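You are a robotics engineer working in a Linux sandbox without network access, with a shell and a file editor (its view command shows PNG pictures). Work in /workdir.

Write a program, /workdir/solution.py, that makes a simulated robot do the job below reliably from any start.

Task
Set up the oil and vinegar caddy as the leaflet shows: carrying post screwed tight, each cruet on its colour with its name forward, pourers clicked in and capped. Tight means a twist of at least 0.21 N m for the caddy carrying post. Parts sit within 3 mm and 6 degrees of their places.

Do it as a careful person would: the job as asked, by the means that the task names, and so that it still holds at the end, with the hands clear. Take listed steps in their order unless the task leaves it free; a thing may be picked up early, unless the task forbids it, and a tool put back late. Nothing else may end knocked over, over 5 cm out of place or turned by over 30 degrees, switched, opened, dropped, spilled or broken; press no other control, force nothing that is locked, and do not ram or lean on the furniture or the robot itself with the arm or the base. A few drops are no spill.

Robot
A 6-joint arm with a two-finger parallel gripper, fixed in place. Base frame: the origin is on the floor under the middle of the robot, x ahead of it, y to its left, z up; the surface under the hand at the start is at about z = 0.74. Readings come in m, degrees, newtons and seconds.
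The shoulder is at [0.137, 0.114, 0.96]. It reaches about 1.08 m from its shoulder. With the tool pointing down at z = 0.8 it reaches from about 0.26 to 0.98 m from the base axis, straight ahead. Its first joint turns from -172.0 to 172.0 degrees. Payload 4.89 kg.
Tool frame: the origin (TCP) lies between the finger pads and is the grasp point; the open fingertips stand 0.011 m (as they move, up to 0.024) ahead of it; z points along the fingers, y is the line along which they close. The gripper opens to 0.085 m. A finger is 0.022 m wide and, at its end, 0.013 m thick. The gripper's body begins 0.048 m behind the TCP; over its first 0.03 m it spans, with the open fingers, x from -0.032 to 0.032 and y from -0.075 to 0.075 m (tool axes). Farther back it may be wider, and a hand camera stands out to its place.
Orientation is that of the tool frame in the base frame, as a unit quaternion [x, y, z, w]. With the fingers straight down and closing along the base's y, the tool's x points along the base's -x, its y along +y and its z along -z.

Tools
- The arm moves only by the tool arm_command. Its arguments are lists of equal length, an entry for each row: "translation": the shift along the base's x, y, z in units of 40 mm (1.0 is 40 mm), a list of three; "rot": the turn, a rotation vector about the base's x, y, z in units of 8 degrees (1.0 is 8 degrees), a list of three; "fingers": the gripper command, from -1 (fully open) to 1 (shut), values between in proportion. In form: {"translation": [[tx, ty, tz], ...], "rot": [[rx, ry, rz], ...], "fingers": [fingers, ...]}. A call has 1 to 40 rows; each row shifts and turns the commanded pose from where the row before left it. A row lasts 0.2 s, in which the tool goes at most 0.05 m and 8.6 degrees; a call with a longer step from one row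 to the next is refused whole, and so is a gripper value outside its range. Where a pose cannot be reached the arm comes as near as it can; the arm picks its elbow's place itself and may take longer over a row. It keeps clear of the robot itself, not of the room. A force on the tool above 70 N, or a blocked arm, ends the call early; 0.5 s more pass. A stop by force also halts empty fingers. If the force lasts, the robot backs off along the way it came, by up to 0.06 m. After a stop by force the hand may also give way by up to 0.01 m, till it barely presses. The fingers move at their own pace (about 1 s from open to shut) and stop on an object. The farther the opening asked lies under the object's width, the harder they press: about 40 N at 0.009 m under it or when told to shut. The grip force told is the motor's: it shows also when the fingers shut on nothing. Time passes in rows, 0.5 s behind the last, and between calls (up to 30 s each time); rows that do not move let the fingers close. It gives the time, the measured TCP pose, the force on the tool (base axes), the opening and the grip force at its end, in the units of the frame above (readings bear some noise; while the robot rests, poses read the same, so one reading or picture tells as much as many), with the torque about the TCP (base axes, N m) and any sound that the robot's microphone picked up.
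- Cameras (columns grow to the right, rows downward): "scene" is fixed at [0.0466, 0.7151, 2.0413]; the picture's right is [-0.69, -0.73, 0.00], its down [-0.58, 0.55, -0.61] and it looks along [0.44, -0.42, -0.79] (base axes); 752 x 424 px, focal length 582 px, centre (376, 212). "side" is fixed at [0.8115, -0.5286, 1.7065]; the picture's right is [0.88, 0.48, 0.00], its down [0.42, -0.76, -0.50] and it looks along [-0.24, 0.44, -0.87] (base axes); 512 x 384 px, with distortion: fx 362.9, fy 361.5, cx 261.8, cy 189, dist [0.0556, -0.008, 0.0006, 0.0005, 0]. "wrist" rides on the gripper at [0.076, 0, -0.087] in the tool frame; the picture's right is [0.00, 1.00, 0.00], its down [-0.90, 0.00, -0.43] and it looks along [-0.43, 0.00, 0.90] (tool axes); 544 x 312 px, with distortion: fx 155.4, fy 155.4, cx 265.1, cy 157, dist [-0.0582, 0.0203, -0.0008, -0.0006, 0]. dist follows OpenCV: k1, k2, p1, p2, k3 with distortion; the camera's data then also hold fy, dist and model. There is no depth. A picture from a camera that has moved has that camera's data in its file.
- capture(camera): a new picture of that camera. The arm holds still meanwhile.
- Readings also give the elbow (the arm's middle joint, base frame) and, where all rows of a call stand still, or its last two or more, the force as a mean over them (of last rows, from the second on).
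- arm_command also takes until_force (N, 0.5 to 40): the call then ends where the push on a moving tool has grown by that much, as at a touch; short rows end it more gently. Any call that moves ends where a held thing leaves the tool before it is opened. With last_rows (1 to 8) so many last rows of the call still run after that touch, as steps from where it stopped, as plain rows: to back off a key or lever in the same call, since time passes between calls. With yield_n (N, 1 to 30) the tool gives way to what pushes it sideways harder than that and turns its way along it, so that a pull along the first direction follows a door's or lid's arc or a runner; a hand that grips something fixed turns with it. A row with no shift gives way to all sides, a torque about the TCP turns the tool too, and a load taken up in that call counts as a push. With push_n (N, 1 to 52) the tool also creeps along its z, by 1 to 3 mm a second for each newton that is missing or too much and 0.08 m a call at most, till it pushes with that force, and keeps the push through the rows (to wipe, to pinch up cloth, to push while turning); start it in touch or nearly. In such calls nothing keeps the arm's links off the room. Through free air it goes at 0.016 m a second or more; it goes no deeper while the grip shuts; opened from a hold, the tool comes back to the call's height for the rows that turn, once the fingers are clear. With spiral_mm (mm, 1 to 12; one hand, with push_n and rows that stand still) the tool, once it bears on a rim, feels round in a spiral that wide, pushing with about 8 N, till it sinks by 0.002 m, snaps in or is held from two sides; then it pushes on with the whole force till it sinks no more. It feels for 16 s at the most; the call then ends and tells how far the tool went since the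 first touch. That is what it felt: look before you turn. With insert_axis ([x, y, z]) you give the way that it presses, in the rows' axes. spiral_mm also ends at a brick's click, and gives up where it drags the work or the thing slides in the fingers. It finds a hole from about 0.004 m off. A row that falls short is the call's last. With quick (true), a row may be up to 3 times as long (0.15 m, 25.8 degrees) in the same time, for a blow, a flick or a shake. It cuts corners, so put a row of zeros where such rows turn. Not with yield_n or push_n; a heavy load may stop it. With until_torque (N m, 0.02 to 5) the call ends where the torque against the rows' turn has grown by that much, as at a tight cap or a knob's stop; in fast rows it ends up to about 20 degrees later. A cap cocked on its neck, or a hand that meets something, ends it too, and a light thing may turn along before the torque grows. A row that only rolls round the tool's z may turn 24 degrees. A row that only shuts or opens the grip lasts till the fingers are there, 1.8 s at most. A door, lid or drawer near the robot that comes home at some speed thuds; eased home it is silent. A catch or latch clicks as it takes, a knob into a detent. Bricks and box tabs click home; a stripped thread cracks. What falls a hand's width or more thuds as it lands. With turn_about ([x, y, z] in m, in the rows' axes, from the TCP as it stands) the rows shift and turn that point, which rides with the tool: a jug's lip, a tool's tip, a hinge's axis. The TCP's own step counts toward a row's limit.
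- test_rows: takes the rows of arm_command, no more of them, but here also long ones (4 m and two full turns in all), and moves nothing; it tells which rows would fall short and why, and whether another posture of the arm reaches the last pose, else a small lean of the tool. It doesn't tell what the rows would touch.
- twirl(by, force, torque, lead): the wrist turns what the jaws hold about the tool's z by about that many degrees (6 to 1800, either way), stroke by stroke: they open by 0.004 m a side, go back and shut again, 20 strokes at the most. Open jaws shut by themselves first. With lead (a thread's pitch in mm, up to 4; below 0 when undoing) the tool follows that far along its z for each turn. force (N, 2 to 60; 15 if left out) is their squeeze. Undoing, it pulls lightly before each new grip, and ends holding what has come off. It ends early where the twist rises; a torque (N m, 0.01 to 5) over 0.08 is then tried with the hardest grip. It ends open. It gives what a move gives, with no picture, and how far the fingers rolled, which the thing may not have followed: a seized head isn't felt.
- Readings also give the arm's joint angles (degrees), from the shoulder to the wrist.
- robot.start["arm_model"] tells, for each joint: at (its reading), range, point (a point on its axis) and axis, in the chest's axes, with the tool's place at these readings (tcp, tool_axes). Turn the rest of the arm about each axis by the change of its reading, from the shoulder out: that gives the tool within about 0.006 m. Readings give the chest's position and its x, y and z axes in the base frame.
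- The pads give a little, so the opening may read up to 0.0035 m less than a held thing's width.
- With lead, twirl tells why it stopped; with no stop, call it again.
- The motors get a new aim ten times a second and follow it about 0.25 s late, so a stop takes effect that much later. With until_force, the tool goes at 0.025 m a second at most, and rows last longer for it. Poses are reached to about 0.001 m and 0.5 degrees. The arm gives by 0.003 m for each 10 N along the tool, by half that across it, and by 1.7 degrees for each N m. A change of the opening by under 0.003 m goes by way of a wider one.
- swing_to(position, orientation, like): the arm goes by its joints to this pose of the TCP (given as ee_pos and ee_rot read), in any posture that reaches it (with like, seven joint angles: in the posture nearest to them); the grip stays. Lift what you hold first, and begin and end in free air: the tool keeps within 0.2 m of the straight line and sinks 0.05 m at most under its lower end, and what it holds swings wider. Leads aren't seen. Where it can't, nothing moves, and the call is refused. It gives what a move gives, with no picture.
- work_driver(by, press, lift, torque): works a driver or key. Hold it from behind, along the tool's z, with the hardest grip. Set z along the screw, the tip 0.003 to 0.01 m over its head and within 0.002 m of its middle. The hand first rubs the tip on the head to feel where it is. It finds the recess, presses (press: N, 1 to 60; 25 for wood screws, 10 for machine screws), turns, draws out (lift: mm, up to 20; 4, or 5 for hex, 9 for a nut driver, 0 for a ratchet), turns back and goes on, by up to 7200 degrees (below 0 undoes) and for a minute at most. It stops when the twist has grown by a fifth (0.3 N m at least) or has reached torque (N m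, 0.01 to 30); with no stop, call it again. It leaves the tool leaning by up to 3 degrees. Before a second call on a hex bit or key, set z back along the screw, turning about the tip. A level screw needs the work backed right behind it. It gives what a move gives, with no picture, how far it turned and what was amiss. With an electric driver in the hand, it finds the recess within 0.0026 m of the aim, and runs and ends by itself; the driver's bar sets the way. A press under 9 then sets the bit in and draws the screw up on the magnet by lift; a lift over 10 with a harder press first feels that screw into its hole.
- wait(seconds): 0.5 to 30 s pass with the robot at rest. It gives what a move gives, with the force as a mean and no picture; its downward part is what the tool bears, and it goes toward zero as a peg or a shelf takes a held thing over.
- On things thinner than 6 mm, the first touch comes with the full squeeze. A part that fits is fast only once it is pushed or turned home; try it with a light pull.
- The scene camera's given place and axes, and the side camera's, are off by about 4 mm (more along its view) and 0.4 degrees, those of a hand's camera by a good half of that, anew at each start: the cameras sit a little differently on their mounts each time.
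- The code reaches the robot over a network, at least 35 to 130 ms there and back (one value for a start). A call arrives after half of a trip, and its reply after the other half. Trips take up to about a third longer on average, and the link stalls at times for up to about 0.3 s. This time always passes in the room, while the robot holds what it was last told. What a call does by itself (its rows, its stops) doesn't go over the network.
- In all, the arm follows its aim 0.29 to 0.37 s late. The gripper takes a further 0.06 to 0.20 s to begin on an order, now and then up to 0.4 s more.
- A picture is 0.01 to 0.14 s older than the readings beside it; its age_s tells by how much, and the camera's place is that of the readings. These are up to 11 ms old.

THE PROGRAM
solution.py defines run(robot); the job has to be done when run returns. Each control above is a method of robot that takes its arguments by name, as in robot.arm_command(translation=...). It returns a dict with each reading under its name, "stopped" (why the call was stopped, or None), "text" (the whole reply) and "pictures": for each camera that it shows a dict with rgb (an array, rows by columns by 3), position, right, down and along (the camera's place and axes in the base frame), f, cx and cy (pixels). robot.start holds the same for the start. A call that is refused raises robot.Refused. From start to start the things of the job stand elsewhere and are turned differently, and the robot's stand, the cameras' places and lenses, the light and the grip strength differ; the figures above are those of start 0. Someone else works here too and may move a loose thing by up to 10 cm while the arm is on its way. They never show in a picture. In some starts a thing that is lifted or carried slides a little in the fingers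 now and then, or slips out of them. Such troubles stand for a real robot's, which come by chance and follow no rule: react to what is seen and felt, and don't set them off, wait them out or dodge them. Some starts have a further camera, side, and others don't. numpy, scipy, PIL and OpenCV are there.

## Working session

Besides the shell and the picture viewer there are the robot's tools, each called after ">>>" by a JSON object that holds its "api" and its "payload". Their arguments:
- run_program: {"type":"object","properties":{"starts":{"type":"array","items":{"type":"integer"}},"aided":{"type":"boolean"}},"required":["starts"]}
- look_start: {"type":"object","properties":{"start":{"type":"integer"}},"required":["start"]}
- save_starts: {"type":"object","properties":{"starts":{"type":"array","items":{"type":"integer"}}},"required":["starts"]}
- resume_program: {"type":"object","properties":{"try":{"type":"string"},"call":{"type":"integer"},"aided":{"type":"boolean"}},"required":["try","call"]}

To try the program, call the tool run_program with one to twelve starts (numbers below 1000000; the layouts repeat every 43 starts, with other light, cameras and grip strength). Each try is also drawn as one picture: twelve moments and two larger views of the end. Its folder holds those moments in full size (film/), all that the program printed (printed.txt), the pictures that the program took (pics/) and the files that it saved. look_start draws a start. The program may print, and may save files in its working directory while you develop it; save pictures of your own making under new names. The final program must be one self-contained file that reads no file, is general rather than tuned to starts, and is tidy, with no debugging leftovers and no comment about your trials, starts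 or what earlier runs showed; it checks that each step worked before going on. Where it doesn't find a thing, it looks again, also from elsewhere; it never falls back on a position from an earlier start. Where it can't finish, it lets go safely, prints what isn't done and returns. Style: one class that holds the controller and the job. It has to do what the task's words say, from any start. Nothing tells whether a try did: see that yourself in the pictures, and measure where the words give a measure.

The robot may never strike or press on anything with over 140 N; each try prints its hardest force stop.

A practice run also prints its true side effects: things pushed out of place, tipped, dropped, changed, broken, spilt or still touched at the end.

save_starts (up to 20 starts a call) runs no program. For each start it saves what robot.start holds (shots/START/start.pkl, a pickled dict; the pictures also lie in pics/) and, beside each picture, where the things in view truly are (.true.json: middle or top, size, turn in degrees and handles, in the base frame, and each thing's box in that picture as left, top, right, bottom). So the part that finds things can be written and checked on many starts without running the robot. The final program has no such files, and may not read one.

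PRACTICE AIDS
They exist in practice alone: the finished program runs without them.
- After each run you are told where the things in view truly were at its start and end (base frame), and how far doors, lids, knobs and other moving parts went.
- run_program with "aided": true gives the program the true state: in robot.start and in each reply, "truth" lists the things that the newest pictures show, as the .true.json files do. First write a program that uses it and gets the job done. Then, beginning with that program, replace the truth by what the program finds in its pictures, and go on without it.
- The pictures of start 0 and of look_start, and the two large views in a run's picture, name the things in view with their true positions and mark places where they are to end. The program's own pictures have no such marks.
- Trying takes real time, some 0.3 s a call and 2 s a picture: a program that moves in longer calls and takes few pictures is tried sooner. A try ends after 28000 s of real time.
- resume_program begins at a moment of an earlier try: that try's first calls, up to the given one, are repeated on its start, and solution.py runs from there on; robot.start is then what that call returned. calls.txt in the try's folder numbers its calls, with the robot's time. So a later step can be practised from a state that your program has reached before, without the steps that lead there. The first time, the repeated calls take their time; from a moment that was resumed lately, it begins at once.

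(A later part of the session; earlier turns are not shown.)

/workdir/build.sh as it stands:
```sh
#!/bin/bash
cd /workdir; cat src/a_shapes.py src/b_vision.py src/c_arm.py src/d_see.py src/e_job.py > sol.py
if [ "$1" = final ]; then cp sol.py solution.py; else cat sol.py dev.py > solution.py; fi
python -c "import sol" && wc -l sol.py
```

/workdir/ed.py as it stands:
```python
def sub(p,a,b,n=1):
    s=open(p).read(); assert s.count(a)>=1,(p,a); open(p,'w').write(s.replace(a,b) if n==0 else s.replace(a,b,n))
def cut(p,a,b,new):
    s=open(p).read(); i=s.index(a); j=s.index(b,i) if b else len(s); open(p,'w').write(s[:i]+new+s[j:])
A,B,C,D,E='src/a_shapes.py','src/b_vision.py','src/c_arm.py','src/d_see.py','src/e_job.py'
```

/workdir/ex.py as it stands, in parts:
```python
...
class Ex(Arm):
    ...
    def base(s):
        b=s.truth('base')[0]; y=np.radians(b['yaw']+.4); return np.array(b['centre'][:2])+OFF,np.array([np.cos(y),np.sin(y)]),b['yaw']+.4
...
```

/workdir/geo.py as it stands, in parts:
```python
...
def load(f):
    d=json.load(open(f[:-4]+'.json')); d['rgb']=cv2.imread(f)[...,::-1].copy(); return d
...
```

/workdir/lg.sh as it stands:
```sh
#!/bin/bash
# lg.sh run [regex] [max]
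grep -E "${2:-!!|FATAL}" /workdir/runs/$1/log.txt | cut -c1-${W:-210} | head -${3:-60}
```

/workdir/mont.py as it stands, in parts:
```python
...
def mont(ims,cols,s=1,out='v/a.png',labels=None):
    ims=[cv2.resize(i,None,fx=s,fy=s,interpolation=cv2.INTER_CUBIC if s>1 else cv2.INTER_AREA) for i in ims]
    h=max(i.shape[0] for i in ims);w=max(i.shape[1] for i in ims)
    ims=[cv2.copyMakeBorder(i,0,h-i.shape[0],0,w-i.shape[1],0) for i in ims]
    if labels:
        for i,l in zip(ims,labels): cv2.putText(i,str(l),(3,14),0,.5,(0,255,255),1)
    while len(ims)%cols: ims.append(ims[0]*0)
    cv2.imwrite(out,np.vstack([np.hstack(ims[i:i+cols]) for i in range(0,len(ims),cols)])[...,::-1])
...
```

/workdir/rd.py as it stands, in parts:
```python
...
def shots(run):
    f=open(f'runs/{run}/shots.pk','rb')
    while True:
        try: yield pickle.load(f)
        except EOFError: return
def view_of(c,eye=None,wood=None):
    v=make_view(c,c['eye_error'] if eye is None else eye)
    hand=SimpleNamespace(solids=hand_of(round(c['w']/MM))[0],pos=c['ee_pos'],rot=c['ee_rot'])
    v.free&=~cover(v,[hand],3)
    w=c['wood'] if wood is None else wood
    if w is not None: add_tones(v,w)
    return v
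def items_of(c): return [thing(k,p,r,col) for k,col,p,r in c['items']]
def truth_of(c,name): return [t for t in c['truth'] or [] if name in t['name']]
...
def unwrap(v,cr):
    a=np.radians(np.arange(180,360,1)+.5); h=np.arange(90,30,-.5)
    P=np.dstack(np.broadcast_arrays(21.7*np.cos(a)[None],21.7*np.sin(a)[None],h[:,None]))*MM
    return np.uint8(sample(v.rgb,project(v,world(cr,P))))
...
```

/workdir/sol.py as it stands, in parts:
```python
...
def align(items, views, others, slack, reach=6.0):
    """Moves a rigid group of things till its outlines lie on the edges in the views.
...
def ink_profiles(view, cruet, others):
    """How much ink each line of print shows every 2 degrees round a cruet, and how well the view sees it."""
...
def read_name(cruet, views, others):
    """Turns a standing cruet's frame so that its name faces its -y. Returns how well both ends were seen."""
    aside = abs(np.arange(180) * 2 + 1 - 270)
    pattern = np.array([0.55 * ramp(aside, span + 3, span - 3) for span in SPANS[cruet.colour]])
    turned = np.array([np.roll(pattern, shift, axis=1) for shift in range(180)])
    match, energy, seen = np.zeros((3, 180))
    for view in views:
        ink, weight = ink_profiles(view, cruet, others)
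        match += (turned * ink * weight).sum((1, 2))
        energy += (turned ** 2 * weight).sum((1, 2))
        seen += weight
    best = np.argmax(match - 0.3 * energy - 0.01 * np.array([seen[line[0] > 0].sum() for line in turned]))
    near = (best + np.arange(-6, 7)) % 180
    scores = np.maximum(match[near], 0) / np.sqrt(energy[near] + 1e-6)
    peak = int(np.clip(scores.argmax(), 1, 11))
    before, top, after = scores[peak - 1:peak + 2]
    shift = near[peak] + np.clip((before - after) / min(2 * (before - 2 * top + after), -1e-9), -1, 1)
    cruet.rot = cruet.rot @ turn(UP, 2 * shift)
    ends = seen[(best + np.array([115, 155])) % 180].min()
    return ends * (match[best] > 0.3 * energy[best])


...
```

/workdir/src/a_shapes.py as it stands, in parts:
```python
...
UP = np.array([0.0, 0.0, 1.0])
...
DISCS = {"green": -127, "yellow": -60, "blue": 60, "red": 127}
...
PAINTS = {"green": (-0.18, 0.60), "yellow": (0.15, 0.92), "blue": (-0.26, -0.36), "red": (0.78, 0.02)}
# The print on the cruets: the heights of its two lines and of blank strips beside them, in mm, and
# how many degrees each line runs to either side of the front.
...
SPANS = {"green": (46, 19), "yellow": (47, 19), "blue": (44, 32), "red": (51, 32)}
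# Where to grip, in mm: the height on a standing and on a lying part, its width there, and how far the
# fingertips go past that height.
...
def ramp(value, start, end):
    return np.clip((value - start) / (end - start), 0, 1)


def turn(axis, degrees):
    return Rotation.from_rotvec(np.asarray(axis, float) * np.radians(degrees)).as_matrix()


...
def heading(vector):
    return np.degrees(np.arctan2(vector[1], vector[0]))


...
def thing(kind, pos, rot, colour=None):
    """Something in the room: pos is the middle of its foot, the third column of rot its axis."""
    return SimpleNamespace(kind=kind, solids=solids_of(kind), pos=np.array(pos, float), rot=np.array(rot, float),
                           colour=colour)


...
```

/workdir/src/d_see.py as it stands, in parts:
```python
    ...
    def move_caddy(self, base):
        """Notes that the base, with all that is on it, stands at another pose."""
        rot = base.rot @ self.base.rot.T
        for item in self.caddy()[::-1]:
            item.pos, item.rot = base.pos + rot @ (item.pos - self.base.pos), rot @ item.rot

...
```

```bash
cd /workdir && for s in 16 23; do echo "=== $s"; W=200 ./lg.sh 020_start$s '!!|FATAL|check_seat|seen|END|true_up|reseat|turn_in' 70; done
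```

```text
=== 16
[92|36] check_seat off [-0.1 -0.4  0.4] pillar@[782.2 308.  781.8] t0 L0.28 S0.99 err[ 1.2  1.  -0.2] t0
[119|42] check_seat off [ 0.  -0.3  0.2] pillar@[754.8 -27.  781.6] t0 L0.55 S1.00 err[ 0.8  0.  -0.4] t0
[147|48] check_seat off [-0.1  0.3  1. ] rail@[767.1 140.9 797.9] t0 L1.00 S0.78 err[ 1.1  0.9 -0.1] t0 dyaw 0.4
[198|57] check_seat off [0.3 0.1 0.8] post@[767.6 140.8 865.6] t0 L0.59 S0.76 err[ 1.6  0.8 -0.4] t0
[229|64] reseat [ 0.1 -0.8  0.2]
[236|66] check_seat off [ 0.4 -0.7 -1.9] cruet-green@[777.6 266.2 820.5] t0 L0.43 S0.85 err[ 0.6  0.2 -2.5] t0 dyaw -4.2
[253|69] reseat [-0.7  0.   0.2]
[256|69] turn_in_place (np.float64(-3.2), True, np.float64(0.7))
[260|71] true_up (np.float64(-0.3), True, np.float64(0.0)) cruet-green@[777.3 266.9 822.4] t0 L0.53 S0.54 err[ 1.3  0.9 -0.6] t0 dyaw -0.8
[288|77] reseat [ 0.  -0.2  0.2]
[296|79] check_seat off [0.4 0.5 0. ] cruet-yellow@[772.1 201.3 822.4] t0 L0.66 S0.85 err[ 0.1  0.3 -0.6] t0 dyaw 0.1
[300|81] true_up (np.float64(-0.0), True, np.float64(0.7)) cruet-yellow@[772.1 201.3 822.4] t0 L0.83 S0.88 err[ 0.1  0.3 -0.6] t0 dyaw 0.4
[356|94] reseat [-0.8  0.9 -0.1]
[363|96] check_seat off [-0.6  1.3 -0. ] cruet-blue@[761.7  82.2 822.3] t0 L0.53 S0.90 err[ 0.7  0.2 -0.7] t0 dyaw 0.3
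[367|98] true_up (np.float64(1.8), True, np.float64(1.4)) cruet-blue@[761.7  82.2 822.4] t0 L0.40 S0.90 err[ 0.7  0.2 -0.6] t0 dyaw -1.4
[394|103] reseat [ 0.2 -0.2  0.7]
[401|105] check_seat off [0.3 0.1 0.6] cruet-red@[756.4  13.7 823. ] t0 L0.56 S0.88 err[ 0.4 -0.3  0. ] t0 dyaw -1.8
[405|107] true_up (np.float64(-2.2), True, np.float64(0.5)) cruet-red@[756.5  13.5 822.4] t0 L0.67 S0.86 err[ 0.5 -0.5 -0.6] t0 dyaw 0.4
[433|114] check_seat off [0.3 0.  0.6] pourer-green@[776.9 266.6 893.9] t0 L0.60 S0.77 err[ 0.9  0.6 -0.1] t0
[461|121] check_seat off [ 0.1 -0.   1.1] pourer-yellow@[771.9 200.8 894.4] t0 L0.59 S0.79 err[0.9 0.8 0.4] t0
[489|128] check_seat off [0.1 0.2 1.3] pourer-blue@[761.7  83.  894.6] t0 L0.78 S0.68 err[  -9.3 -117.     0.6] t0
[539|139] check_seat off [0.6 0.4 2.2] pourer-red@[758.1  16.  895.6] t0 L0.76 S0.73 err[1.1 1.  0.6] t0
[571|145] check_seat off [-0.1 -0.1  0.8] cap-green@[776.3 266.6 909.6] t1 L0.61 S0.54 err[ 1.3  0.6 -0.4] t0
[597|151] check_seat off [0.2 0.5 2.6] cap-yellow@[772.2 201.  911. ] t4 L0.85 S0.65 err[1.2 1.  1. ] t0
[623|157]    seen cap-yellow@[772.2 201.  911. ] t4 L0.85 S0.65 err[1.2 1.  1. ] t0
[623|157] !! check_seat RuntimeError("the caddy isn't where it was")  check_seat
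[673|180]    seen cap-yellow@[772.2 201.  911. ] t4 L0.85 S0.65 err[1.2 1.  1. ] t0
[673|180] !! check_seat RuntimeError("the caddy isn't where it was")  check_seat
[723|203]    seen cap-yellow@[772.2 201.  911. ] t4 L0.85 S0.65 err[1.2 1.  1. ] t0
[723|203] !! check_seat RuntimeError("the caddy isn't where it was")  check_seat
[773|226]    seen cap-yellow@[772.2 201.  911. ] t4 L0.85 S0.65 err[1.2 1.  1. ] t0
[773|226] !! check_seat RuntimeError("the caddy isn't where it was")  check_seat
[823|249]    seen cap-yellow@[772.2 201.  911. ] t4 L0.85 S0.65 err[1.2 1.  1. ] t0
[823|249] !! check_seat RuntimeError("the caddy isn't where it was")  check_seat
[873|272]    seen cap-yellow@[772.2 201.  911. ] t4 L0.85 S0.65 err[1.2 1.  1. ] t0
[873|272] !! check_seat RuntimeError("the caddy isn't where it was")  check_seat
[877|272] END green [ 0.9 -0.5] 0.8 yellow [0. 0.] -0.2 blue [-0.5 -1. ] -3.2 red [-1.4  1.5] -3.2
=== 23
[113|40] check_seat off [0.3 0.1 0.7] pillar@[619.7 200.2 782. ] t0 L0.59 S0.97 err[0.7 0.2 0. ] t0
[141|46] check_seat off [0.3 0.  0.4] pillar@[ 626.5 -136.1  781.8] t0 L0.60 S0.98 err[ 1.5 -0.1 -0.2] t0
[168|52] check_seat off [1.5 0.  0.5] rail@[624.2  31.9 797.4] t0 L1.00 S0.77 err[ 1.2 -0.1 -0.6] t0 dyaw 0.2
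[242|66] check_seat off [ 0.9 -0.1 -0.4] post@[623.3  31.9 864.4] t0 L0.65 S0.70 err[ 1.3 -0.1 -1.6] t0
[266|70] reseat [-0.7  0.5  0.1]
[273|72] check_seat off [ 0.1  0.5 -0.6] cruet-green@[620.2 159.7 821.7] t0 L0.52 S0.81 err[ 1.2 -0.3 -1.3] t0 dyaw 0.3
[277|74] true_up (np.float64(1.2), True, np.float64(0.5)) cruet-green@[620.3 159.7 822.4] t0 L0.68 S0.82 err[ 1.3 -0.3 -0.6] t0 dyaw -1.1
[325|83] reseat [ 0.1 -0.7 -0. ]
[332|85] check_seat off [ 0.2 -1.9  0.8] cruet-yellow@[621.5  90.4 823.2] t0 L0.82 S0.87 err[1.5 0.4 0.2] t0 dyaw -2.6
[348|88] reseat [ 0.1  0.2 -0. ]
[351|88] turn_in_place (np.float64(-2.7), True, np.float64(1.9))
[355|90] true_up (np.float64(0.3), True, np.float64(0.0)) cruet-yellow@[621.3  92.2 822.4] t0 L0.77 S0.65 err[ 0.3  0.2 -0.6] t0 dyaw -0.0
[384|96] reseat [-0.1  0.4  0.1]
[391|98] check_seat off [2.1 0.8 0.8] cruet-blue@[624.4 -27.5 823.1] t0 L0.79 S0.98 err[ 0.4 -0.5  0.1] t0 dyaw 0.1
[408|101] reseat [ 0.6 -0.9  0.1]
[411|101] turn_in_place (np.float64(2.8), True, np.float64(2.2))
[415|103] true_up (np.float64(0.2), True, np.float64(0.0)) cruet-blue@[622.3 -28.3 822.4] t0 L0.70 S0.72 err[ 0.3  0.7 -0.6] t0 dyaw -3.1
[443|110] reseat [ 0.6 -0.8 -0.2]
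[450|112] check_seat off [-0.1  0.3  0.1] cruet-red@[624.7 -95.  822.4] t0 L0.61 S0.81 err[ 0.7  0.  -0.6] t0 dyaw -2.2
[454|114] true_up (np.float64(-0.7), True, np.float64(0.3)) cruet-red@[624.8 -95.  822.4] t0 L0.71 S0.81 err[ 0.8  0.  -0.6] t0 dyaw -1.2
[482|121] check_seat off [-0.   0.3  1.2] pourer-green@[620.  160.5 894.5] t0 L0.78 S0.73 err[ 95.  144.5 130.5] t0
[510|128] check_seat off [-0.  -0.1  1.6] pourer-yellow@[621.6  91.8 894.9] t0 L0.73 S0.71 err[ 1.6 -0.2  0.9] t0
[538|135] check_seat off [-0.   0.1  1.3] pourer-blue@[623.4 -29.1 894.7] t0 L0.84 S0.73 err[ 1.4 -0.1  0.7] t0
[544|138] !! mount RuntimeError('no pourer is to be seen')  fetch
[619|166] check_seat off [ 0.  -0.1  1.2] pourer-red@[626.  -95.6 894.4] t2 L0.82 S0.68 err[2.  0.4 0.4] t0
[645|172] check_seat off [-0.5 -0.3  2. ] cap-green@[619.5 160.1 909.9] t5 L0.83 S0.70 err[ 0.5  0.1 -0.1] t0
[671|178]    seen cap-yellow@[621.5  92.8 910.3] t15 L0.87 S0.60 err[ 1.5 -0.2  0.3] t0
[671|178] !! check_seat RuntimeError("the cap doesn't sit in its place")  check_seat
[732|203] !! set_in RuntimeError("the caddy isn't where it was")  set_in
[798|228] !! set_in RuntimeError("the caddy isn't where it was")  set_in
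[864|253] !! set_in RuntimeError("the caddy isn't where it was")  set_in
[930|278] !! set_in RuntimeError("the caddy isn't where it was")  set_in
[996|303] !! set_in RuntimeError("the caddy isn't where it was")  set_in
[1005|303] END green [-1.  -0.7] -0.0 yellow [-0.  -0.9] -0.0 blue [ 1.  -1.1] 3.0 red [ 1.  -0.3] 2.0
```

```bash
cd /workdir && python3 -c "
from rd import *
for i,c in enumerate(shots('020_start23')):
    if i%12==0 or 168<i<180:
        r=c['items'][0][3] if c['items'] else np.eye(3); print(i,abs(r@r.T-np.eye(3)).max())
    if i>180: break
"; for s in 26 30 5; do echo "=== $s"; W=200 ./lg.sh 020_start$s '!!|FATAL|END|true_up|turn_in' 40; done
```

```text
0 0.0
12 4.440892098500626e-16
24 4.440892098500626e-16
36 1.3322676295501878e-15
48 1.2456702336294256e-13
60 1.1226575225009583e-12
72 9.092482322614615e-11
84 2.727749137676483e-10
96 2.4549746679980444e-09
108 7.364924226038738e-09
120 1.9885294244570417e-07
132 5.36901556558167e-06
144 4.8320102356447237e-05
156 4.8320102356447237e-05
168 0.0013038235673962228
169 0.0013038235673962228
170 0.00390637305094621
171 0.00390637305094621
172 0.01167339951187718
173 0.01167339951187718
174 0.01167339951187718
175 0.01167339951187718
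176 0.03461298448093486
177 0.03461298448093486
178 0.10028624574577882
179 0.10028624574577882
180 0.10028624574577882
=== 26
[257|70] true_up (np.float64(2.1), True, np.float64(0.3)) cruet-green@[544.  268.5 822.4] t0 L0.82 S0.95 err[-1.  -0.5 -0.6] t0 dyaw -0.7
[293|78] true_up (np.float64(-0.1), True, np.float64(0.7)) cruet-yellow@[544.5 202.  822.4] t0 L0.86 S0.87 err[-0.5 -0.  -0.6] t0 dyaw 0.1
[348|90] turn_in_place (np.float64(4.2), True, np.float64(0.5))
[352|92] true_up (np.float64(0.3), True, np.float64(0.0)) cruet-blue@[544.4  81.1 822.4] t0 L0.63 S0.62 err[-1.6 -0.9 -0.6] t0 dyaw -4.5
[388|100] true_up (np.float64(0.2), True, np.float64(1.0)) cruet-red@[543.6  14.5 822.4] t0 L0.73 S0.76 err[-0.4 -0.5 -0.6] t0 dyaw -0.2
[554|140] !! check_seat RuntimeError("the cap doesn't sit in its place")  check_seat
[615|165] !! set_in RuntimeError("the caddy isn't where it was")  set_in
[670|188] !! inspect RuntimeError("the cap isn't where it was")  inspect
[731|213] !! set_in RuntimeError("the caddy isn't where it was")  set_in
[797|238] !! set_in RuntimeError("the caddy isn't where it was")  set_in
[863|263] !! set_in RuntimeError("the caddy isn't where it was")  set_in
[872|263] END green [-0. -1.] -1.0 yellow [-1. -1.] 0.0 blue [-0. -1.] 4.0 red [-1. -2.] 0.0
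=== 30
[224|68] true_up (np.float64(0.8), True, np.float64(0.9)) cruet-green@[719.5 295.9 822.1] t0 L0.59 S0.85 err[ 0.5  0.9 -0.9] t0 dyaw -1.3
[281|80] turn_in_place (np.float64(-14.2), True, np.float64(1.5))
[285|82] true_up (np.float64(1.0), True, np.float64(0.0)) cruet-yellow@[718.4 227.8 822.1] t0 L0.85 S0.60 err[-0.6 -0.2 -0.9] t0 dyaw -0.6
[341|93] turn_in_place (np.float64(2.5), False, np.float64(0.9))
[345|95] true_up (np.float64(0.1), True, np.float64(0.0)) cruet-blue@[715.  107.8 822.1] t0 L0.31 S0.55 err[ 0.  -0.2 -0.9] t0 dyaw -2.7
[385|105] true_up (np.float64(-0.4), True, np.float64(0.4)) cruet-red@[712.1  41.3 822.1] t0 L0.78 S0.84 err[ 0.1  0.3 -0.9] t0 dyaw -0.7
[578|149] !! check_seat RuntimeError("the cap doesn't sit in its place")  check_seat
[644|174] !! set_in RuntimeError("the cap doesn't go in")  set_in
[710|199] !! set_in RuntimeError("the caddy isn't where it was")  set_in
[776|224] !! set_in RuntimeError("the caddy isn't where it was")  set_in
[842|249] !! set_in RuntimeError("the caddy isn't where it was")  set_in
[908|274] !! set_in RuntimeError("the caddy isn't where it was")  set_in
[917|274] END green [-1.7 -2.2] 0.5 yellow [-0.8 -0.4] 1.5 blue [-1.7 -1.2] 0.5 red [-0.7 -0.4] 3.5
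=== 5
[277|73] turn_in_place (np.float64(-2.6), True, np.float64(1.1))
[281|75] true_up (np.float64(0.0), True, np.float64(0.0)) cruet-green@[673.3 348.5 823. ] t0 L0.76 S0.54 err[ 1.3 -0.5 -0. ] t0 dyaw -0.3
[323|85] true_up (np.float64(-1.5), True, np.float64(0.9)) cruet-yellow@[664.4 281.6 823. ] t0 L0.76 S0.96 err[ 0.4 -1.4 -0. ] t0 dyaw 1.3
[336|88] !! mount RuntimeError('the cruet slipped out of the fingers')  send
[420|118] true_up (np.float64(-1.7), True, np.float64(1.4)) cruet-blue@[648.4 164.  823. ] t0 L0.65 S0.89 err[ 1.4 -0.  -0. ] t0 dyaw -2.5
[447|125] !! set_in RuntimeError("the cruet doesn't go in")  set_in
[538|156] true_up (np.float64(-1.5), True, np.float64(0.4)) cruet-red@[637.4  97.8 823. ] t0 L0.66 S0.84 err[ 1.4 -0.2 -0. ] t0 dyaw 0.3
[671|188] !! set_in RuntimeError("the cap doesn't go in")  set_in
[742|213] !! set_in RuntimeError("the cap doesn't go in")  set_in
[745|213] !! put_down RuntimeError('the cap slipped out of the fingers')  send
[806|238] !! set_in RuntimeError("the caddy isn't where it was")  set_in
[863|262] !! pick RuntimeError("the cap isn't where it was")  pick
[924|287] !! set_in RuntimeError("the caddy isn't where it was")  set_in
[933|287] END green [1.1 1. ] 4.2 yellow [ 1.9 -0.3] 0.2 blue [1.  0.7] 4.2 red [ 1.9 -0.6] 1.2
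```

```bash
cd /workdir && python3 - <<'E'
from ed import *
sub(D,"        rot = base.rot @ self.base.rot.T\n","        rot = turn(UP, heading(base.rot[:, 0]) - heading(self.base.rot[:, 0]))\n")
E
grep -n "\.rot\.T\|rot @" src/*.py | grep -v "^src/a_" | cut -c1-170 | head -50
python3 - <<'E'
import re,glob,collections,numpy as np
S=collections.defaultdict(list)
for f in sorted(glob.glob('/workdir/runs/0[12]*_start*/log.txt')):
    if int(f.split('/')[-2][:3])<15: continue
    for l in open(f):
        m=re.search(r'\] (true_up|find_name) .*cruet-(\w+)@.*dyaw (-?[\d.]+)',l)
        if m: S[m[1],m[2]].append(float(m[3]))
for k in sorted(S): print(k,len(S[k]),np.round(np.median(S[k]),1),np.round(np.std(S[k]),1),np.round(S[k],1))
E
```

```text
src/b_vision.py:141:        along = unit(project(view, points + tangents @ item.rot.T * MM) - project(view, points))
src/b_vision.py:222:            item.pos, item.rot = centre + step[:3] + rot @ (item.pos - centre), rot @ item.rot
src/b_vision.py:291:    outward = np.c_[np.cos(angles), np.sin(angles), np.zeros(180)] @ cruet.rot.T
src/b_vision.py:331:    cruet.rot = cruet.rot @ turn(UP, 2 * shift)
src/c_arm.py:83:                self.rot = turn(rotvec(self.seen_rot @ self.rot.T), 0.4) @ self.rot
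src/c_arm.py:154:        return thing(self.held.kind, self.seen_pos + self.seen_rot @ self.in_hand.pos, self.seen_rot @ self.in_hand.rot,
src/d_see.py:244:            item.pos, item.rot = base.pos + rot @ (item.pos - self.base.pos), rot @ item.rot
src/e_job.py:52:            pos = point + aside * unit(flat(rot[:, 0])) - rot @ pad_point(width, tilt, depth)
src/e_job.py:91:            rot = turn(UP, angle) @ goal.rot @ load.rot.T
src/e_job.py:92:            pos = goal.pos - rot @ load.pos
src/e_job.py:177:                goal.rot = goal.rot @ turn(UP, heading(goal.rot[2]) - heading(part.rot[2]))
('find_name', 'blue') 17 -2.8 2.1 [-4.1 -3.2 -2.8 -0.7 -3.8 -4.3  0.6  0.6 -5.9 -5.  -4.3  0.2 -0.3 -2.8
 -0.3  0.1 -4. ]
('find_name', 'green') 16 -1.0 39.7 [  0.5  -1.9  -1.   -0.8  -1.7  -1.9   0.4  -2.2  -2.5  -1.  162.6  -3.2
  -0.3   1.1  -0.2  -3.3]
('find_name', 'red') 14 -1.2 0.9 [-1.1 -2.2 -1.  -0.2 -2.  -1.2 -0.7  0.5 -1.9 -2.9 -0.5 -0.2 -2.  -1.3]
('find_name', 'yellow') 14 -0.6 1.5 [-3.6  0.7 -0.6  0.1 -3.9  0.  -0.8  0.2 -0.  -0.1 -3.  -0.5 -3.3 -1.1]
('true_up', 'blue') 5 -2.7 1.0 [-1.4 -3.1 -4.5 -2.7 -2.5]
('true_up', 'green') 5 -0.8 0.3 [-0.8 -1.1 -0.7 -1.3 -0.3]
('true_up', 'red') 5 -0.2 0.6 [ 0.4 -1.2 -0.2 -0.7  0.3]
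('true_up', 'yellow') 5 0.1 0.6 [ 0.4 -0.   0.1 -0.6  1.3]
```

```bash
cd /workdir && ./build.sh && cat t29.py mont.py && cat > t31.py <<'E'
from rd import *
from mont import mont
import glob,sys
# gather name views (look_at_name inside true_up) with truth
out=[]
for run in sorted(glob.glob('runs/019_*')+glob.glob('runs/020_*')):
    for c in shots(run[5:]):
        if 'look_at_name' in c['who'] and c['subject'] and c['truth']:
            col=c['subject'][1]; t=truth_of(c,col)
            if not t: continue
            out.append((run[5:],col,c,t[0]))
pickle.dump(out,open('names.pk','wb')); print(len(out)); print(out[0][3])
E
python3 t31.py
```

```text
1690 sol.py
from rd import *
import sys
def true_base(T):
    """base pose from the rounded truths of base, rail, post, pillars"""
    b=[t for t in T if 'base' in t['name']][0]; c=np.array(b['centre'][:2]); rot=turn(UP,b['yaw'])
    on=[np.array(t['centre'][:2]) for t in T if t['name'].split()[-1] in('pillar','post') and t['centre'][2]>.78 and abs((np.r_[t['centre'][:2]-c,0]@rot)[1])<.005]
    pil=sorted([p for p in on if np.linalg.norm(p-c)>.1],key=lambda p:(p-c)@rot[:2,0])
    if len(pil)==2: return np.mean([c]+on,0),heading(pil[1]-pil[0]),np.linalg.norm(pil[1]-pil[0])
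    return c,b['yaw'],0
if __name__=='__main__':
  for run in sys.argv[1:]:
    for c in shots(run):
        if c['truth'] and len(c['truth'])>12: T=c['truth']
    c,y,d=true_base(T); rot=turn(UP,y)
    r=[t for t in T if 'rail' in t['name']][0]
    print(run,round(d*1e3,1),'rail',(np.r_[r['centre'][:2]-c,0]@rot)[:2]*1e3,*[(col,((np.r_[t['centre'][:2]-c,0]@rot)[:2]*1e3-[DISCS[col],0]).round(1).tolist()) for col in DISCS for t in T if col in t['name']])
import sys,cv2,numpy as np
def mont(ims,cols,s=1,out='v/a.png',labels=None):
    ims=[cv2.resize(i,None,fx=s,fy=s,interpolation=cv2.INTER_CUBIC if s>1 else cv2.INTER_AREA) for i in ims]
    h=max(i.shape[0] for i in ims);w=max(i.shape[1] for i in ims)
    ims=[cv2.copyMakeBorder(i,0,h-i.shape[0],0,w-i.shape[1],0) for i in ims]
    if labels:
        for i,l in zip(ims,labels): cv2.putText(i,str(l),(3,14),0,.5,(0,255,255),1)
    while len(ims)%cols: ims.append(ims[0]*0)
    cv2.imwrite(out,np.vstack([np.hstack(ims[i:i+cols]) for i in range(0,len(ims),cols)])[...,::-1])
if __name__=='__main__':
    cols=int(sys.argv[1]);s=float(sys.argv[2]);box=sys.argv[3]
    ims=[cv2.imread(f)[...,::-1].copy() for f in sys.argv[4:]]
    if box!='-':
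        x0,y0,x1,y1=map(int,box.split(','));ims=[i[y0:y1,x0:x1] for i in ims]
    mont(ims,cols,s,labels=[f.split('/')[-1][:-4] for f in sys.argv[4:]])
188
{'name': 'green cruet', 'centre': [0.54, -0.005, 0.823], 'size': [0.044, 0.044, 0.122], 'yaw': 89.0, 'tilt': 0, 'foot_top_z': [0.762, 0.884]}
```

```bash
cd /workdir && cat > t32.py <<'E'
from rd import *
from mont import mont
out=pickle.load(open('names.pk','rb'))
ims=[];lab=[]
for col in ('blue','green','yellow','red'):
    n=0
    for run,c_,c,t in out:
        if c_!=col or 'true_up' not in c['who']: continue
        v=view_of(c); cr=thing('cruet',[*t['centre'][:2],t['foot_top_z'][0]],turn(UP,t['yaw']),col)
        others=[i for i in items_of(c) if not(i.kind=='cruet' and i.colour==col)]
        for i in others: i.rot=Rotation.from_matrix(i.rot).as_matrix()
        align([cr],[v],others,[.002,.002,0,0,0,0],4)
        u=unwrap(v,cr); u=cv2.resize(u,None,fx=2,fy=1.5,interpolation=cv2.INTER_CUBIC)
        for a in (90-SPANS[col][0],90+SPANS[col][0]): u[:20,2*a]=255
        for a in (90-SPANS[col][1],90+SPANS[col][1]): u[-30:,2*a]=255
        ims.append(u); lab.append(run); n+=1
        if n==(12 if col=='blue' else 4): break
mont(ims,4,1,labels=lab)
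E
python3 t32.py
```

```text
(no output)
```

View /workdir/v/a.png

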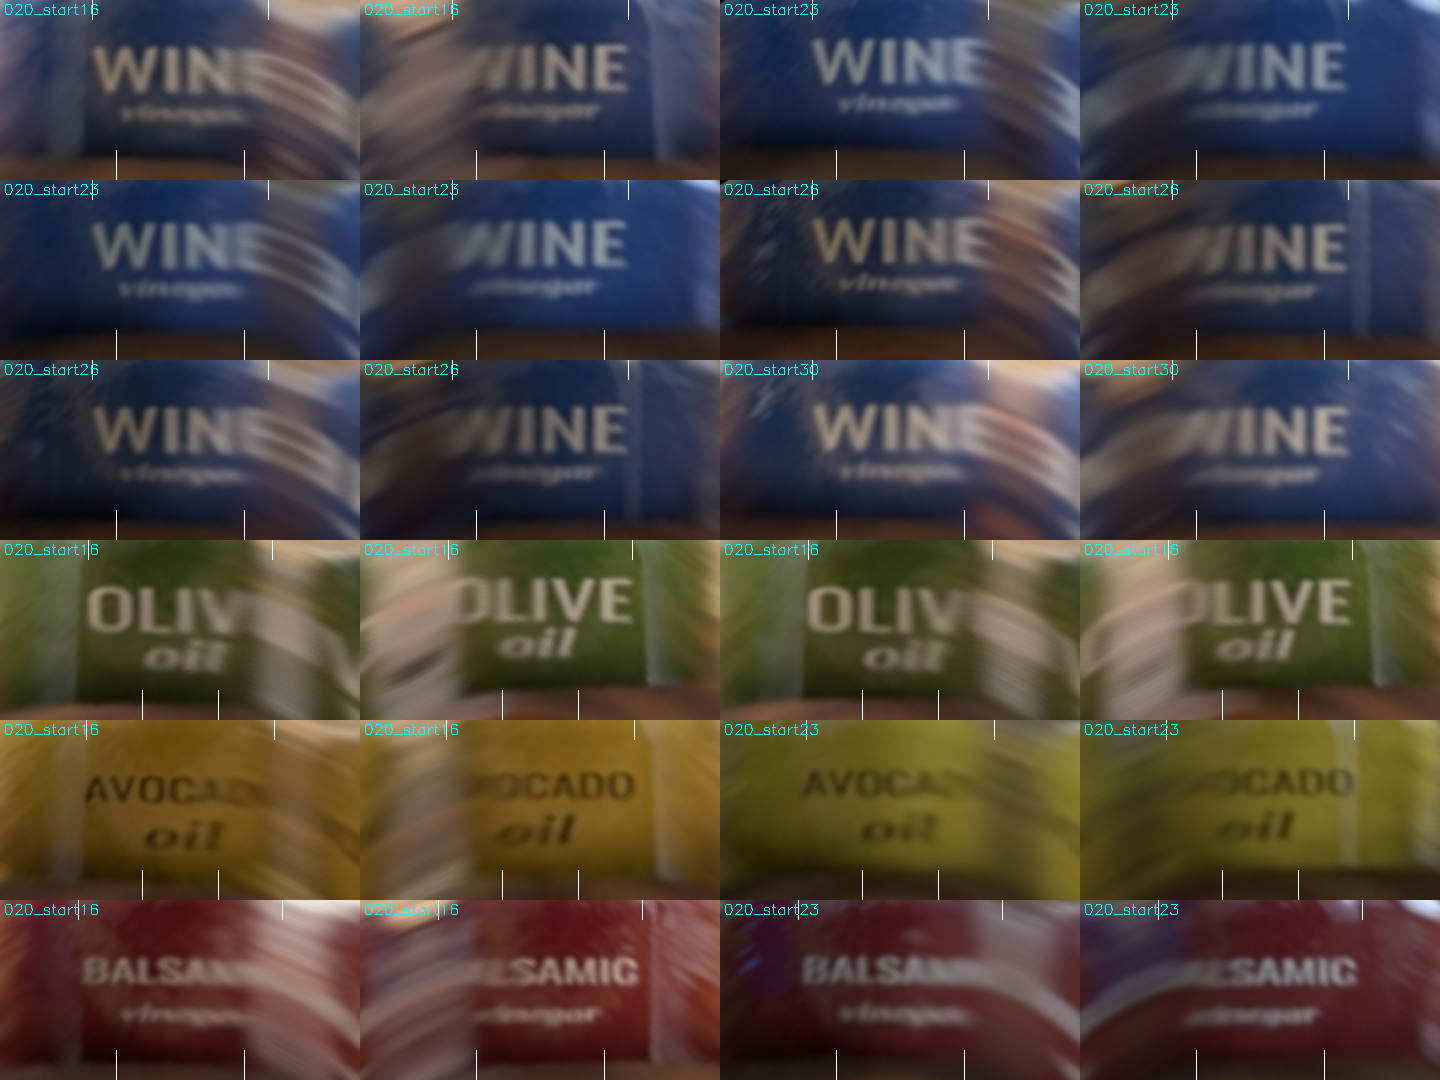

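```bash
cd /workdir && cat > t33.py <<'E'
from rd import *
from mont import mont
out=pickle.load(open('names.pk','rb'))
data=[]
for run,col,c,t in out:
    if t['tilt']>2: continue
    v=view_of(c); cr=thing('cruet',[*t['centre'][:2],t['foot_top_z'][0]],turn(UP,t['yaw']),col)
    if abs(c['items'][0][3]@c['items'][0][3].T-np.eye(3)).max()>1e-4: continue
    others=[i for i in items_of(c) if not(i.kind=='cruet' and i.colour==col)]
    cr.pos[2]=c['subject'][2][2]
    s,_=align([cr],[v],others,[.002,.002,0,0,0,0],4)
    if s<.4: continue
    data.append((run,col,c['call'],c['subject'][4],'true_up' in c['who'],*ink_profiles(v,cr,others)))
pickle.dump(data,open('ink.pk','wb'))
im=np.full((1000,1400,3),255,np.uint8)
for k,col in enumerate(DISCS):
    D=[d for d in data if d[1]==col]
    m=sum(d[5]*d[6] for d in D)/(sum(d[6] for d in D)+1e-6)
    print(col,len(D)); 
    for l in range(2):
        print('  "'+''.join(str(int(np.clip(round(x*11),0,9))) for x in m[l,108:162])+'"')
        for d in D:
            ok=d[6]>.3*d[6].max()
            for i in range(100,169):
                if ok[i] and ok[i+1]: cv2.line(im,(l*700+(i-100)*10,int(k*250+200-d[5][l,i]*190)),(l*700+(i-99)*10,int(k*250+200-d[5][l,i+1]*190)),(190,190,190),1)
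        cv2.polylines(im,[np.int32(np.c_[l*700+np.arange(70)*10,k*250+200-m[l,100:170]*190])],0,(0,0,255),2)
cv2.imwrite('v/a.png',im)
E
python3 t33.py
```

```text
green 44
  "011599963249999679996222469986446999999534999964321000"
  "000000011111111123566567765678778997421111000000000000"
yellow 46
  "001577652256554247534664554332345553266336634742475000"
  "000000000000000000232123431355335774100000000000000000"
blue 57
  "001123799999879999864579986679987789996479997432110000"
  "011111112223566667766666666666776666666643211000000000"
red 38
  "014776676457776556534566655566655676556765675676555310"
  "000001111112455456665555555555555555555543210000000000"
```

View /workdir/v/a.png

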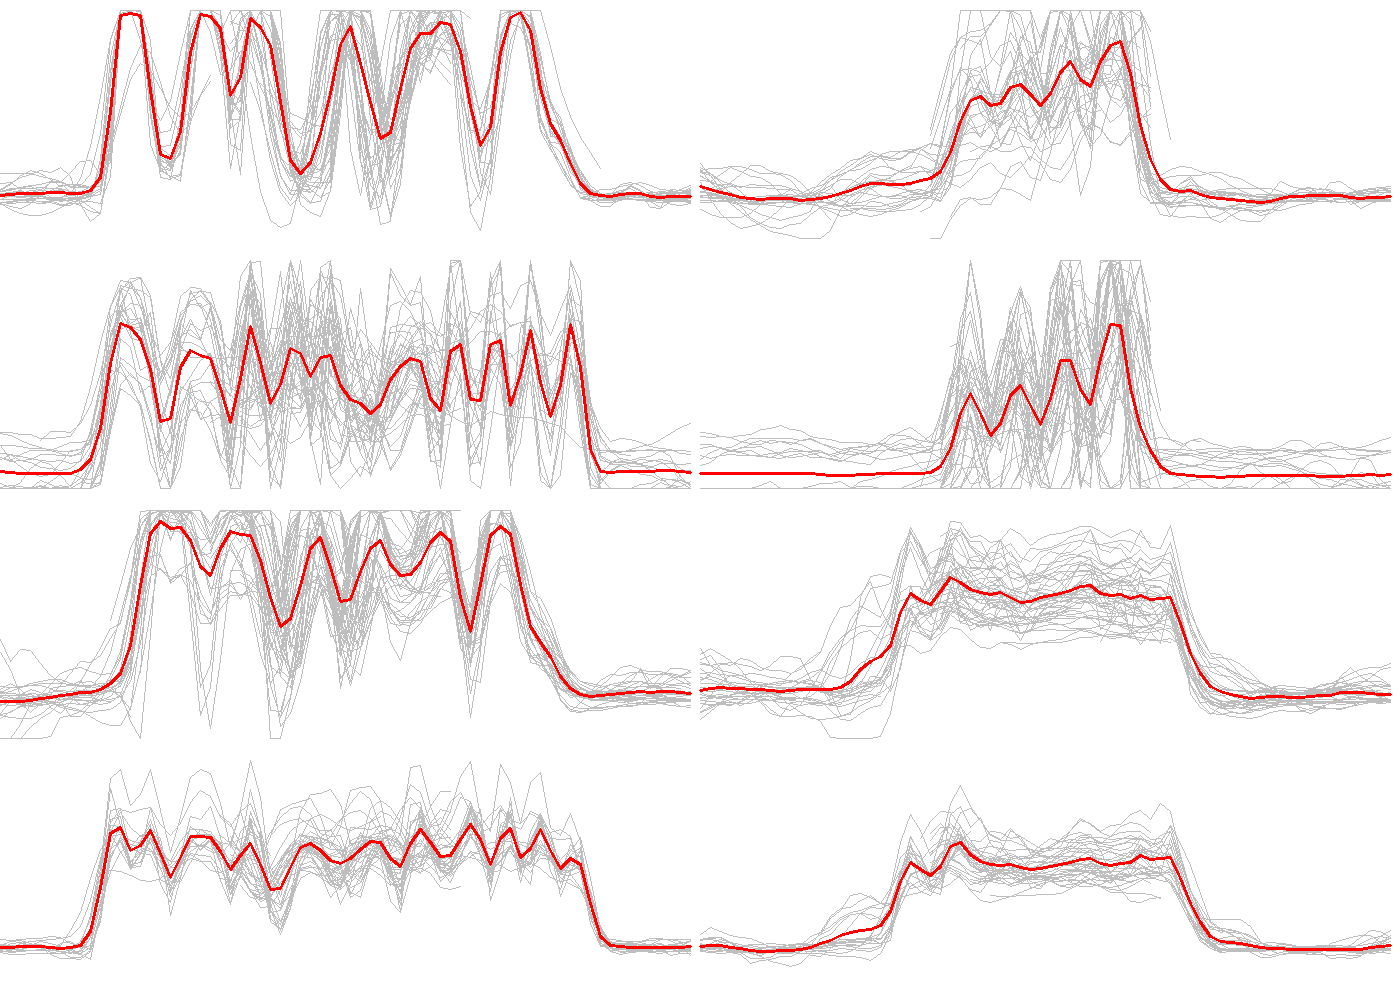

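```bash
cd /workdir && python3 - <<'E'
from ed import *
cut(A,"# The print on the cruets","# Where to grip",'''# The print on the cruets: the heights of its two lines and of blank strips beside them, in mm, and the
# density of each line's ink every 2 degrees across the front.
LINES, BLANKS = ((61, 71), (50, 56)), ((74, 80), (43, 47))
OIL, VINEGAR = "1344555455566685210", "1355566666666666666666666666665321"
NAMES = {
    "green": ("000599963249999679996222469986446999999534999964321000", OIL + "0"),
    "yellow": ("001577652256554247534664554332345553266336634742475000", OIL + "0"),
    "blue": ("000013799999879999864579986679987789996479997432100000", VINEGAR),
    "red": ("014776676457776556534566655566655676556765675676555310", VINEGAR),
}
''')
sub(A,'OIL, VINEGAR = "1344555455566685210"','OIL, VINEGAR = "13444554466567885210"')
sub(A,'OIL + "0"','OIL',0)
sub(B,'''    aside = abs(np.arange(180) * 2 + 1 - 270)
    pattern = np.array([0.55 * ramp(aside, span + 3, span - 3) for span in SPANS[cruet.colour]])
    turned = np.array([np.roll(pattern, shift, axis=1) for shift in range(180)])
''','''    pattern = np.array([list(line.center(180, "0")) for line in NAMES[cruet.colour]], float) / 11
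    turned = np.array([np.roll(pattern, 45 + shift, axis=1) for shift in range(180)])
''')
sub(B,"np.array([seen[line[0] > 0].sum() for line in turned])","(turned[:, 0] > 0) @ seen")
sub(B,"np.argmax(match - 0.3 * energy - 0.01 * (turned[:, 0] > 0) @ seen)","np.argmax(match - 0.3 * energy - 0.01 * ((turned[:, 0] > 0) @ seen))")
E
./build.sh; cat > t34.py <<'E'
from rd import *
import collections
data=pickle.load(open('ink.pk','rb'))
G=collections.defaultdict(list)
for d in data: G[d[0],d[1],d[3],d[4]].append(d)
sol.ink_profiles=lambda v,c,o:v
R=collections.defaultdict(list)
for k,ds in G.items():
    for grp in ([ds[i:i+2] for i in range(0,len(ds),2)] if k[3] else [ds]):
        cr=thing('cruet',[0,0,0],np.eye(3),k[1]); s=read_name(cr,[d[5:] for d in grp],[])
        R[k[1],k[3]].append((round(heading(cr.rot[:,0]),1),round(s,2)))
for k in sorted(R): print(k,' '.join(f'{a}({b})' for a,b in R[k]))
E
python3 t34.py
```

```text
1695 sol.py
('blue', False) -0.8(0.0) 0.8(0.69) 0.9(0.72) 0.8(0.73) -0.8(0.8) 1.8(0.0) 0.4(0.7) 0.7(0.77) -1.3(0.01) -0.2(0.32) 0.0(0.75) 1.1(0.68) -0.9(0.8) 3.6(0.0) 0.2(0.78) 0.1(0.78) -0.8(0.73) -0.6(0.37)
('blue', True) 0.0(0.76) -0.9(0.35) -0.4(0.69) -0.4(0.5) -0.3(0.64) -0.0(0.41) -0.2(0.49) 0.4(0.6)
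('green', False) 0.1(0.69) -0.0(0.71) -0.5(0.19) 0.8(0.0) -0.0(0.63) -0.0(0.79) 0.3(0.76) -2.2(0.0) -10.0(0.0) 1.3(0.0) 0.8(0.54) 0.1(0.36) -0.0(0.21) 0.1(0.59) 0.1(0.4)
('green', True) 0.8(0.0) 0.7(0.0) -0.0(0.26) 0.5(0.58) -0.1(0.63) 0.2(0.73) 0.4(0.75)
('red', False) -1.1(0.38) 0.2(0.73) -0.5(0.73) -0.2(0.0) 0.5(0.73) 0.3(0.72) -0.1(0.75) 0.4(0.75) -0.3(0.74) -0.4(0.0) -1.2(0.84) 0.4(0.65) 0.4(0.54) -1.6(0.61)
('red', True) 0.4(0.74) -0.2(0.78) 0.1(0.77) -0.3(0.73) 0.6(0.75)
('yellow', False) -1.0(0.79) 0.8(0.67) 0.5(0.63) 0.5(0.65) 0.8(0.38) 0.9(0.76) 0.1(0.76) 0.1(0.77) 1.0(0.76) 0.4(0.75) 0.4(0.75) 0.9(0.37) 0.0(0.09) 0.0(0.0) 0.2(0.31)
('yellow', True) 0.4(0.75) 0.3(0.78) 0.1(0.78) 0.1(0.77) 0.9(0.73) 0.4(0.74) 1.0(0.76)
```

```bash
cd /workdir && python3 - <<'E'
from ed import *
sub(B,'''    match, energy, seen = np.zeros((3, 180))
    for view in views:
        ink, weight = ink_profiles(view, cruet, others)
        match += (turned * ink * weight).sum((1, 2))
        energy += (turned ** 2 * weight).sum((1, 2))
        seen += weight
''','''    match, energy, inked, seen = np.zeros((4, 180))
    for view in views:
        ink, weight = ink_profiles(view, cruet, others)
        match += (turned * ink * weight).sum((1, 2))
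        energy += (turned ** 2 * weight).sum((1, 2))
        inked += (ink ** 2 * weight).sum(0)
        seen += weight
''')
sub(B,'''    ends = seen[(best + np.array([115, 155])) % 180].min()
    return ends * (match[best] > 0.3 * energy[best])''','''    ends = seen[(best + np.array([115, 155])) % 180].min()
    return ends * (match[best] > 0.3 * energy[best]), np.mean(seen[turned[best, 0] > 0] > 0.1), top / np.sqrt(inked.sum() + 1e-6), match[best]/(energy[best]+1e-6)''')
E
./build.sh; cat > t35.py <<'E'
from rd import *
import glob,collections
G=collections.defaultdict(list)
for run in sorted(glob.glob('runs/01[789]_*')+glob.glob('runs/020_*')):
  try:
    for c in shots(run[5:]):
        s=c.get('subject')
        if not(s and s[0]=='cruet' and c['truth'] and {'look_round','look_at_name'}&set(c['who'])): continue
        t=truth_of(c,s[1])
        if not t or t[0]['tilt']>2 or abs(c['items'][0][3]@c['items'][0][3].T-np.eye(3)).max()>1e-4: continue
        t=t[0];v=view_of(c); cr=thing('cruet',[*t['centre'][:2],t['foot_top_z'][0]],turn(UP,t['yaw']),s[1])
        others=[i for i in items_of(c) if not(i.kind=='cruet' and i.colour==s[1])]
        align([cr],[v],others,[.001,.001,0,0,0,0],4)
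        G[run,s[1],round(t['centre'][0],2),t['yaw']].append(ink_profiles(v,cr,others))
  except KeyError as e: print(run,e)
pickle.dump(dict(G),open('ink2.pk','wb'))
E
python3 t35.py; cat > t36.py <<'E'
from rd import *
import itertools
G=pickle.load(open('ink2.pk','rb')); sol.ink_profiles=lambda v,c,o:v
R=[]
for k,ds in G.items():
    for grp in [g for n in(1,2,3) for g in itertools.combinations(ds[:6],n)]:
        cr=thing('cruet',[0,0,0],np.eye(3),k[1]); s=read_name(cr,grp,[])
        R.append((abs(heading(cr.rot[:,0])),*s,list(DISCS).index(k[1])))
R=np.array(R); print(len(R))
for name,ok in [('ends.3',R[:,1]>.3),('ends.15',R[:,1]>.15)]+[((a,b),(R[:,2]>a)&(R[:,3]>b)&(R[:,4]>.3)) for a in(.4,.6,.8) for b in(.7,.8,.85,.9)]:
    print(name,ok.sum(),np.percentile(R[ok,0],[50,90,99,100]),(R[ok,0]>2).sum())
for c in range(4): print(np.percentile(R[(R[:,1]>.3)&(R[:,5]==c),3],[0,2,10,50]),np.percentile(R[(R[:,1]>.3)&(R[:,5]==c),4],[0,2,10,50]))
E
python3 t36.py
```

```text
1696 sol.py
1676
ends.3 439 [0.43 1.16 1.96 2.03] 1
ends.15 523 [0.43 1.17 2.03 2.57] 11
(0.4, 0.7) 1277 [0.46 1.43 2.08 4.  ] 26
(0.4, 0.8) 1211 [0.46 1.42 2.08 4.  ] 20
(0.4, 0.85) 1124 [0.46 1.42 2.08 4.  ] 18
(0.4, 0.9) 1042 [0.46 1.42 2.08 2.37] 14
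(0.6, 0.7) 1198 [0.44 1.32 2.08 4.  ] 26
(0.6, 0.8) 1132 [0.44 1.32 2.08 4.  ] 20
(0.6, 0.85) 1045 [0.44 1.3  2.08 4.  ] 18
(0.6, 0.9) 965 [0.44 1.21 2.08 2.37] 14
(0.8, 0.7) 823 [0.43 1.2  2.14 4.  ] 13
(0.8, 0.8) 774 [0.43 1.19 2.   4.  ] 7
(0.8, 0.85) 708 [0.43 1.17 2.   4.  ] 5
(0.8, 0.9) 653 [0.43 1.13 1.96 2.03] 1
[0.89 0.9  0.91 0.94] [0.71 0.84 1.07 1.11]
[0.43 0.53 0.64 0.82] [0.38 0.49 0.61 0.93]
[0.95 0.96 0.96 0.98] [0.64 0.64 0.72 1.1 ]
[0.97 0.97 0.98 0.98] [0.78 0.78 0.82 0.94]
```

```bash
cd /workdir && cat >> t36.py <<'E'
print()
for a in (.6,.7):
  for b in (0,.4,.5,.6):
    for g in(.3,.4):
        ok=(R[:,2]>a)&(R[:,3]>b)&(R[:,4]>g); print(a,b,g,ok.sum(),np.percentile(R[ok,0],[50,90,99,100]),(R[ok,0]>3).sum(), ((R[:,1]>.15)&~ok).sum())
E
python3 t36.py | tail -16
```

```text
0.6 0 0.3 1243 [0.44 1.33 2.14 4.  ] 2 7
0.6 0 0.4 1239 [0.44 1.33 2.14 4.  ] 2 11
0.6 0.4 0.3 1243 [0.44 1.33 2.14 4.  ] 2 7
0.6 0.4 0.4 1239 [0.44 1.33 2.14 4.  ] 2 11
0.6 0.5 0.3 1239 [0.44 1.33 2.14 4.  ] 2 9
0.6 0.5 0.4 1237 [0.44 1.33 2.14 4.  ] 2 11
0.6 0.6 0.3 1227 [0.44 1.32 2.14 4.  ] 2 18
0.6 0.6 0.4 1227 [0.44 1.32 2.14 4.  ] 2 18
0.7 0 0.3 1189 [0.43 1.28 2.14 4.  ] 2 11
0.7 0 0.4 1185 [0.43 1.29 2.14 4.  ] 2 15
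0.7 0.4 0.3 1189 [0.43 1.28 2.14 4.  ] 2 11
0.7 0.4 0.4 1185 [0.43 1.29 2.14 4.  ] 2 15
0.7 0.5 0.3 1185 [0.43 1.27 2.14 4.  ] 2 13
0.7 0.5 0.4 1183 [0.43 1.27 2.14 4.  ] 2 15
0.7 0.6 0.3 1173 [0.43 1.26 2.14 4.  ] 2 22
0.7 0.6 0.4 1173 [0.43 1.26 2.14 4.  ] 2 22
```

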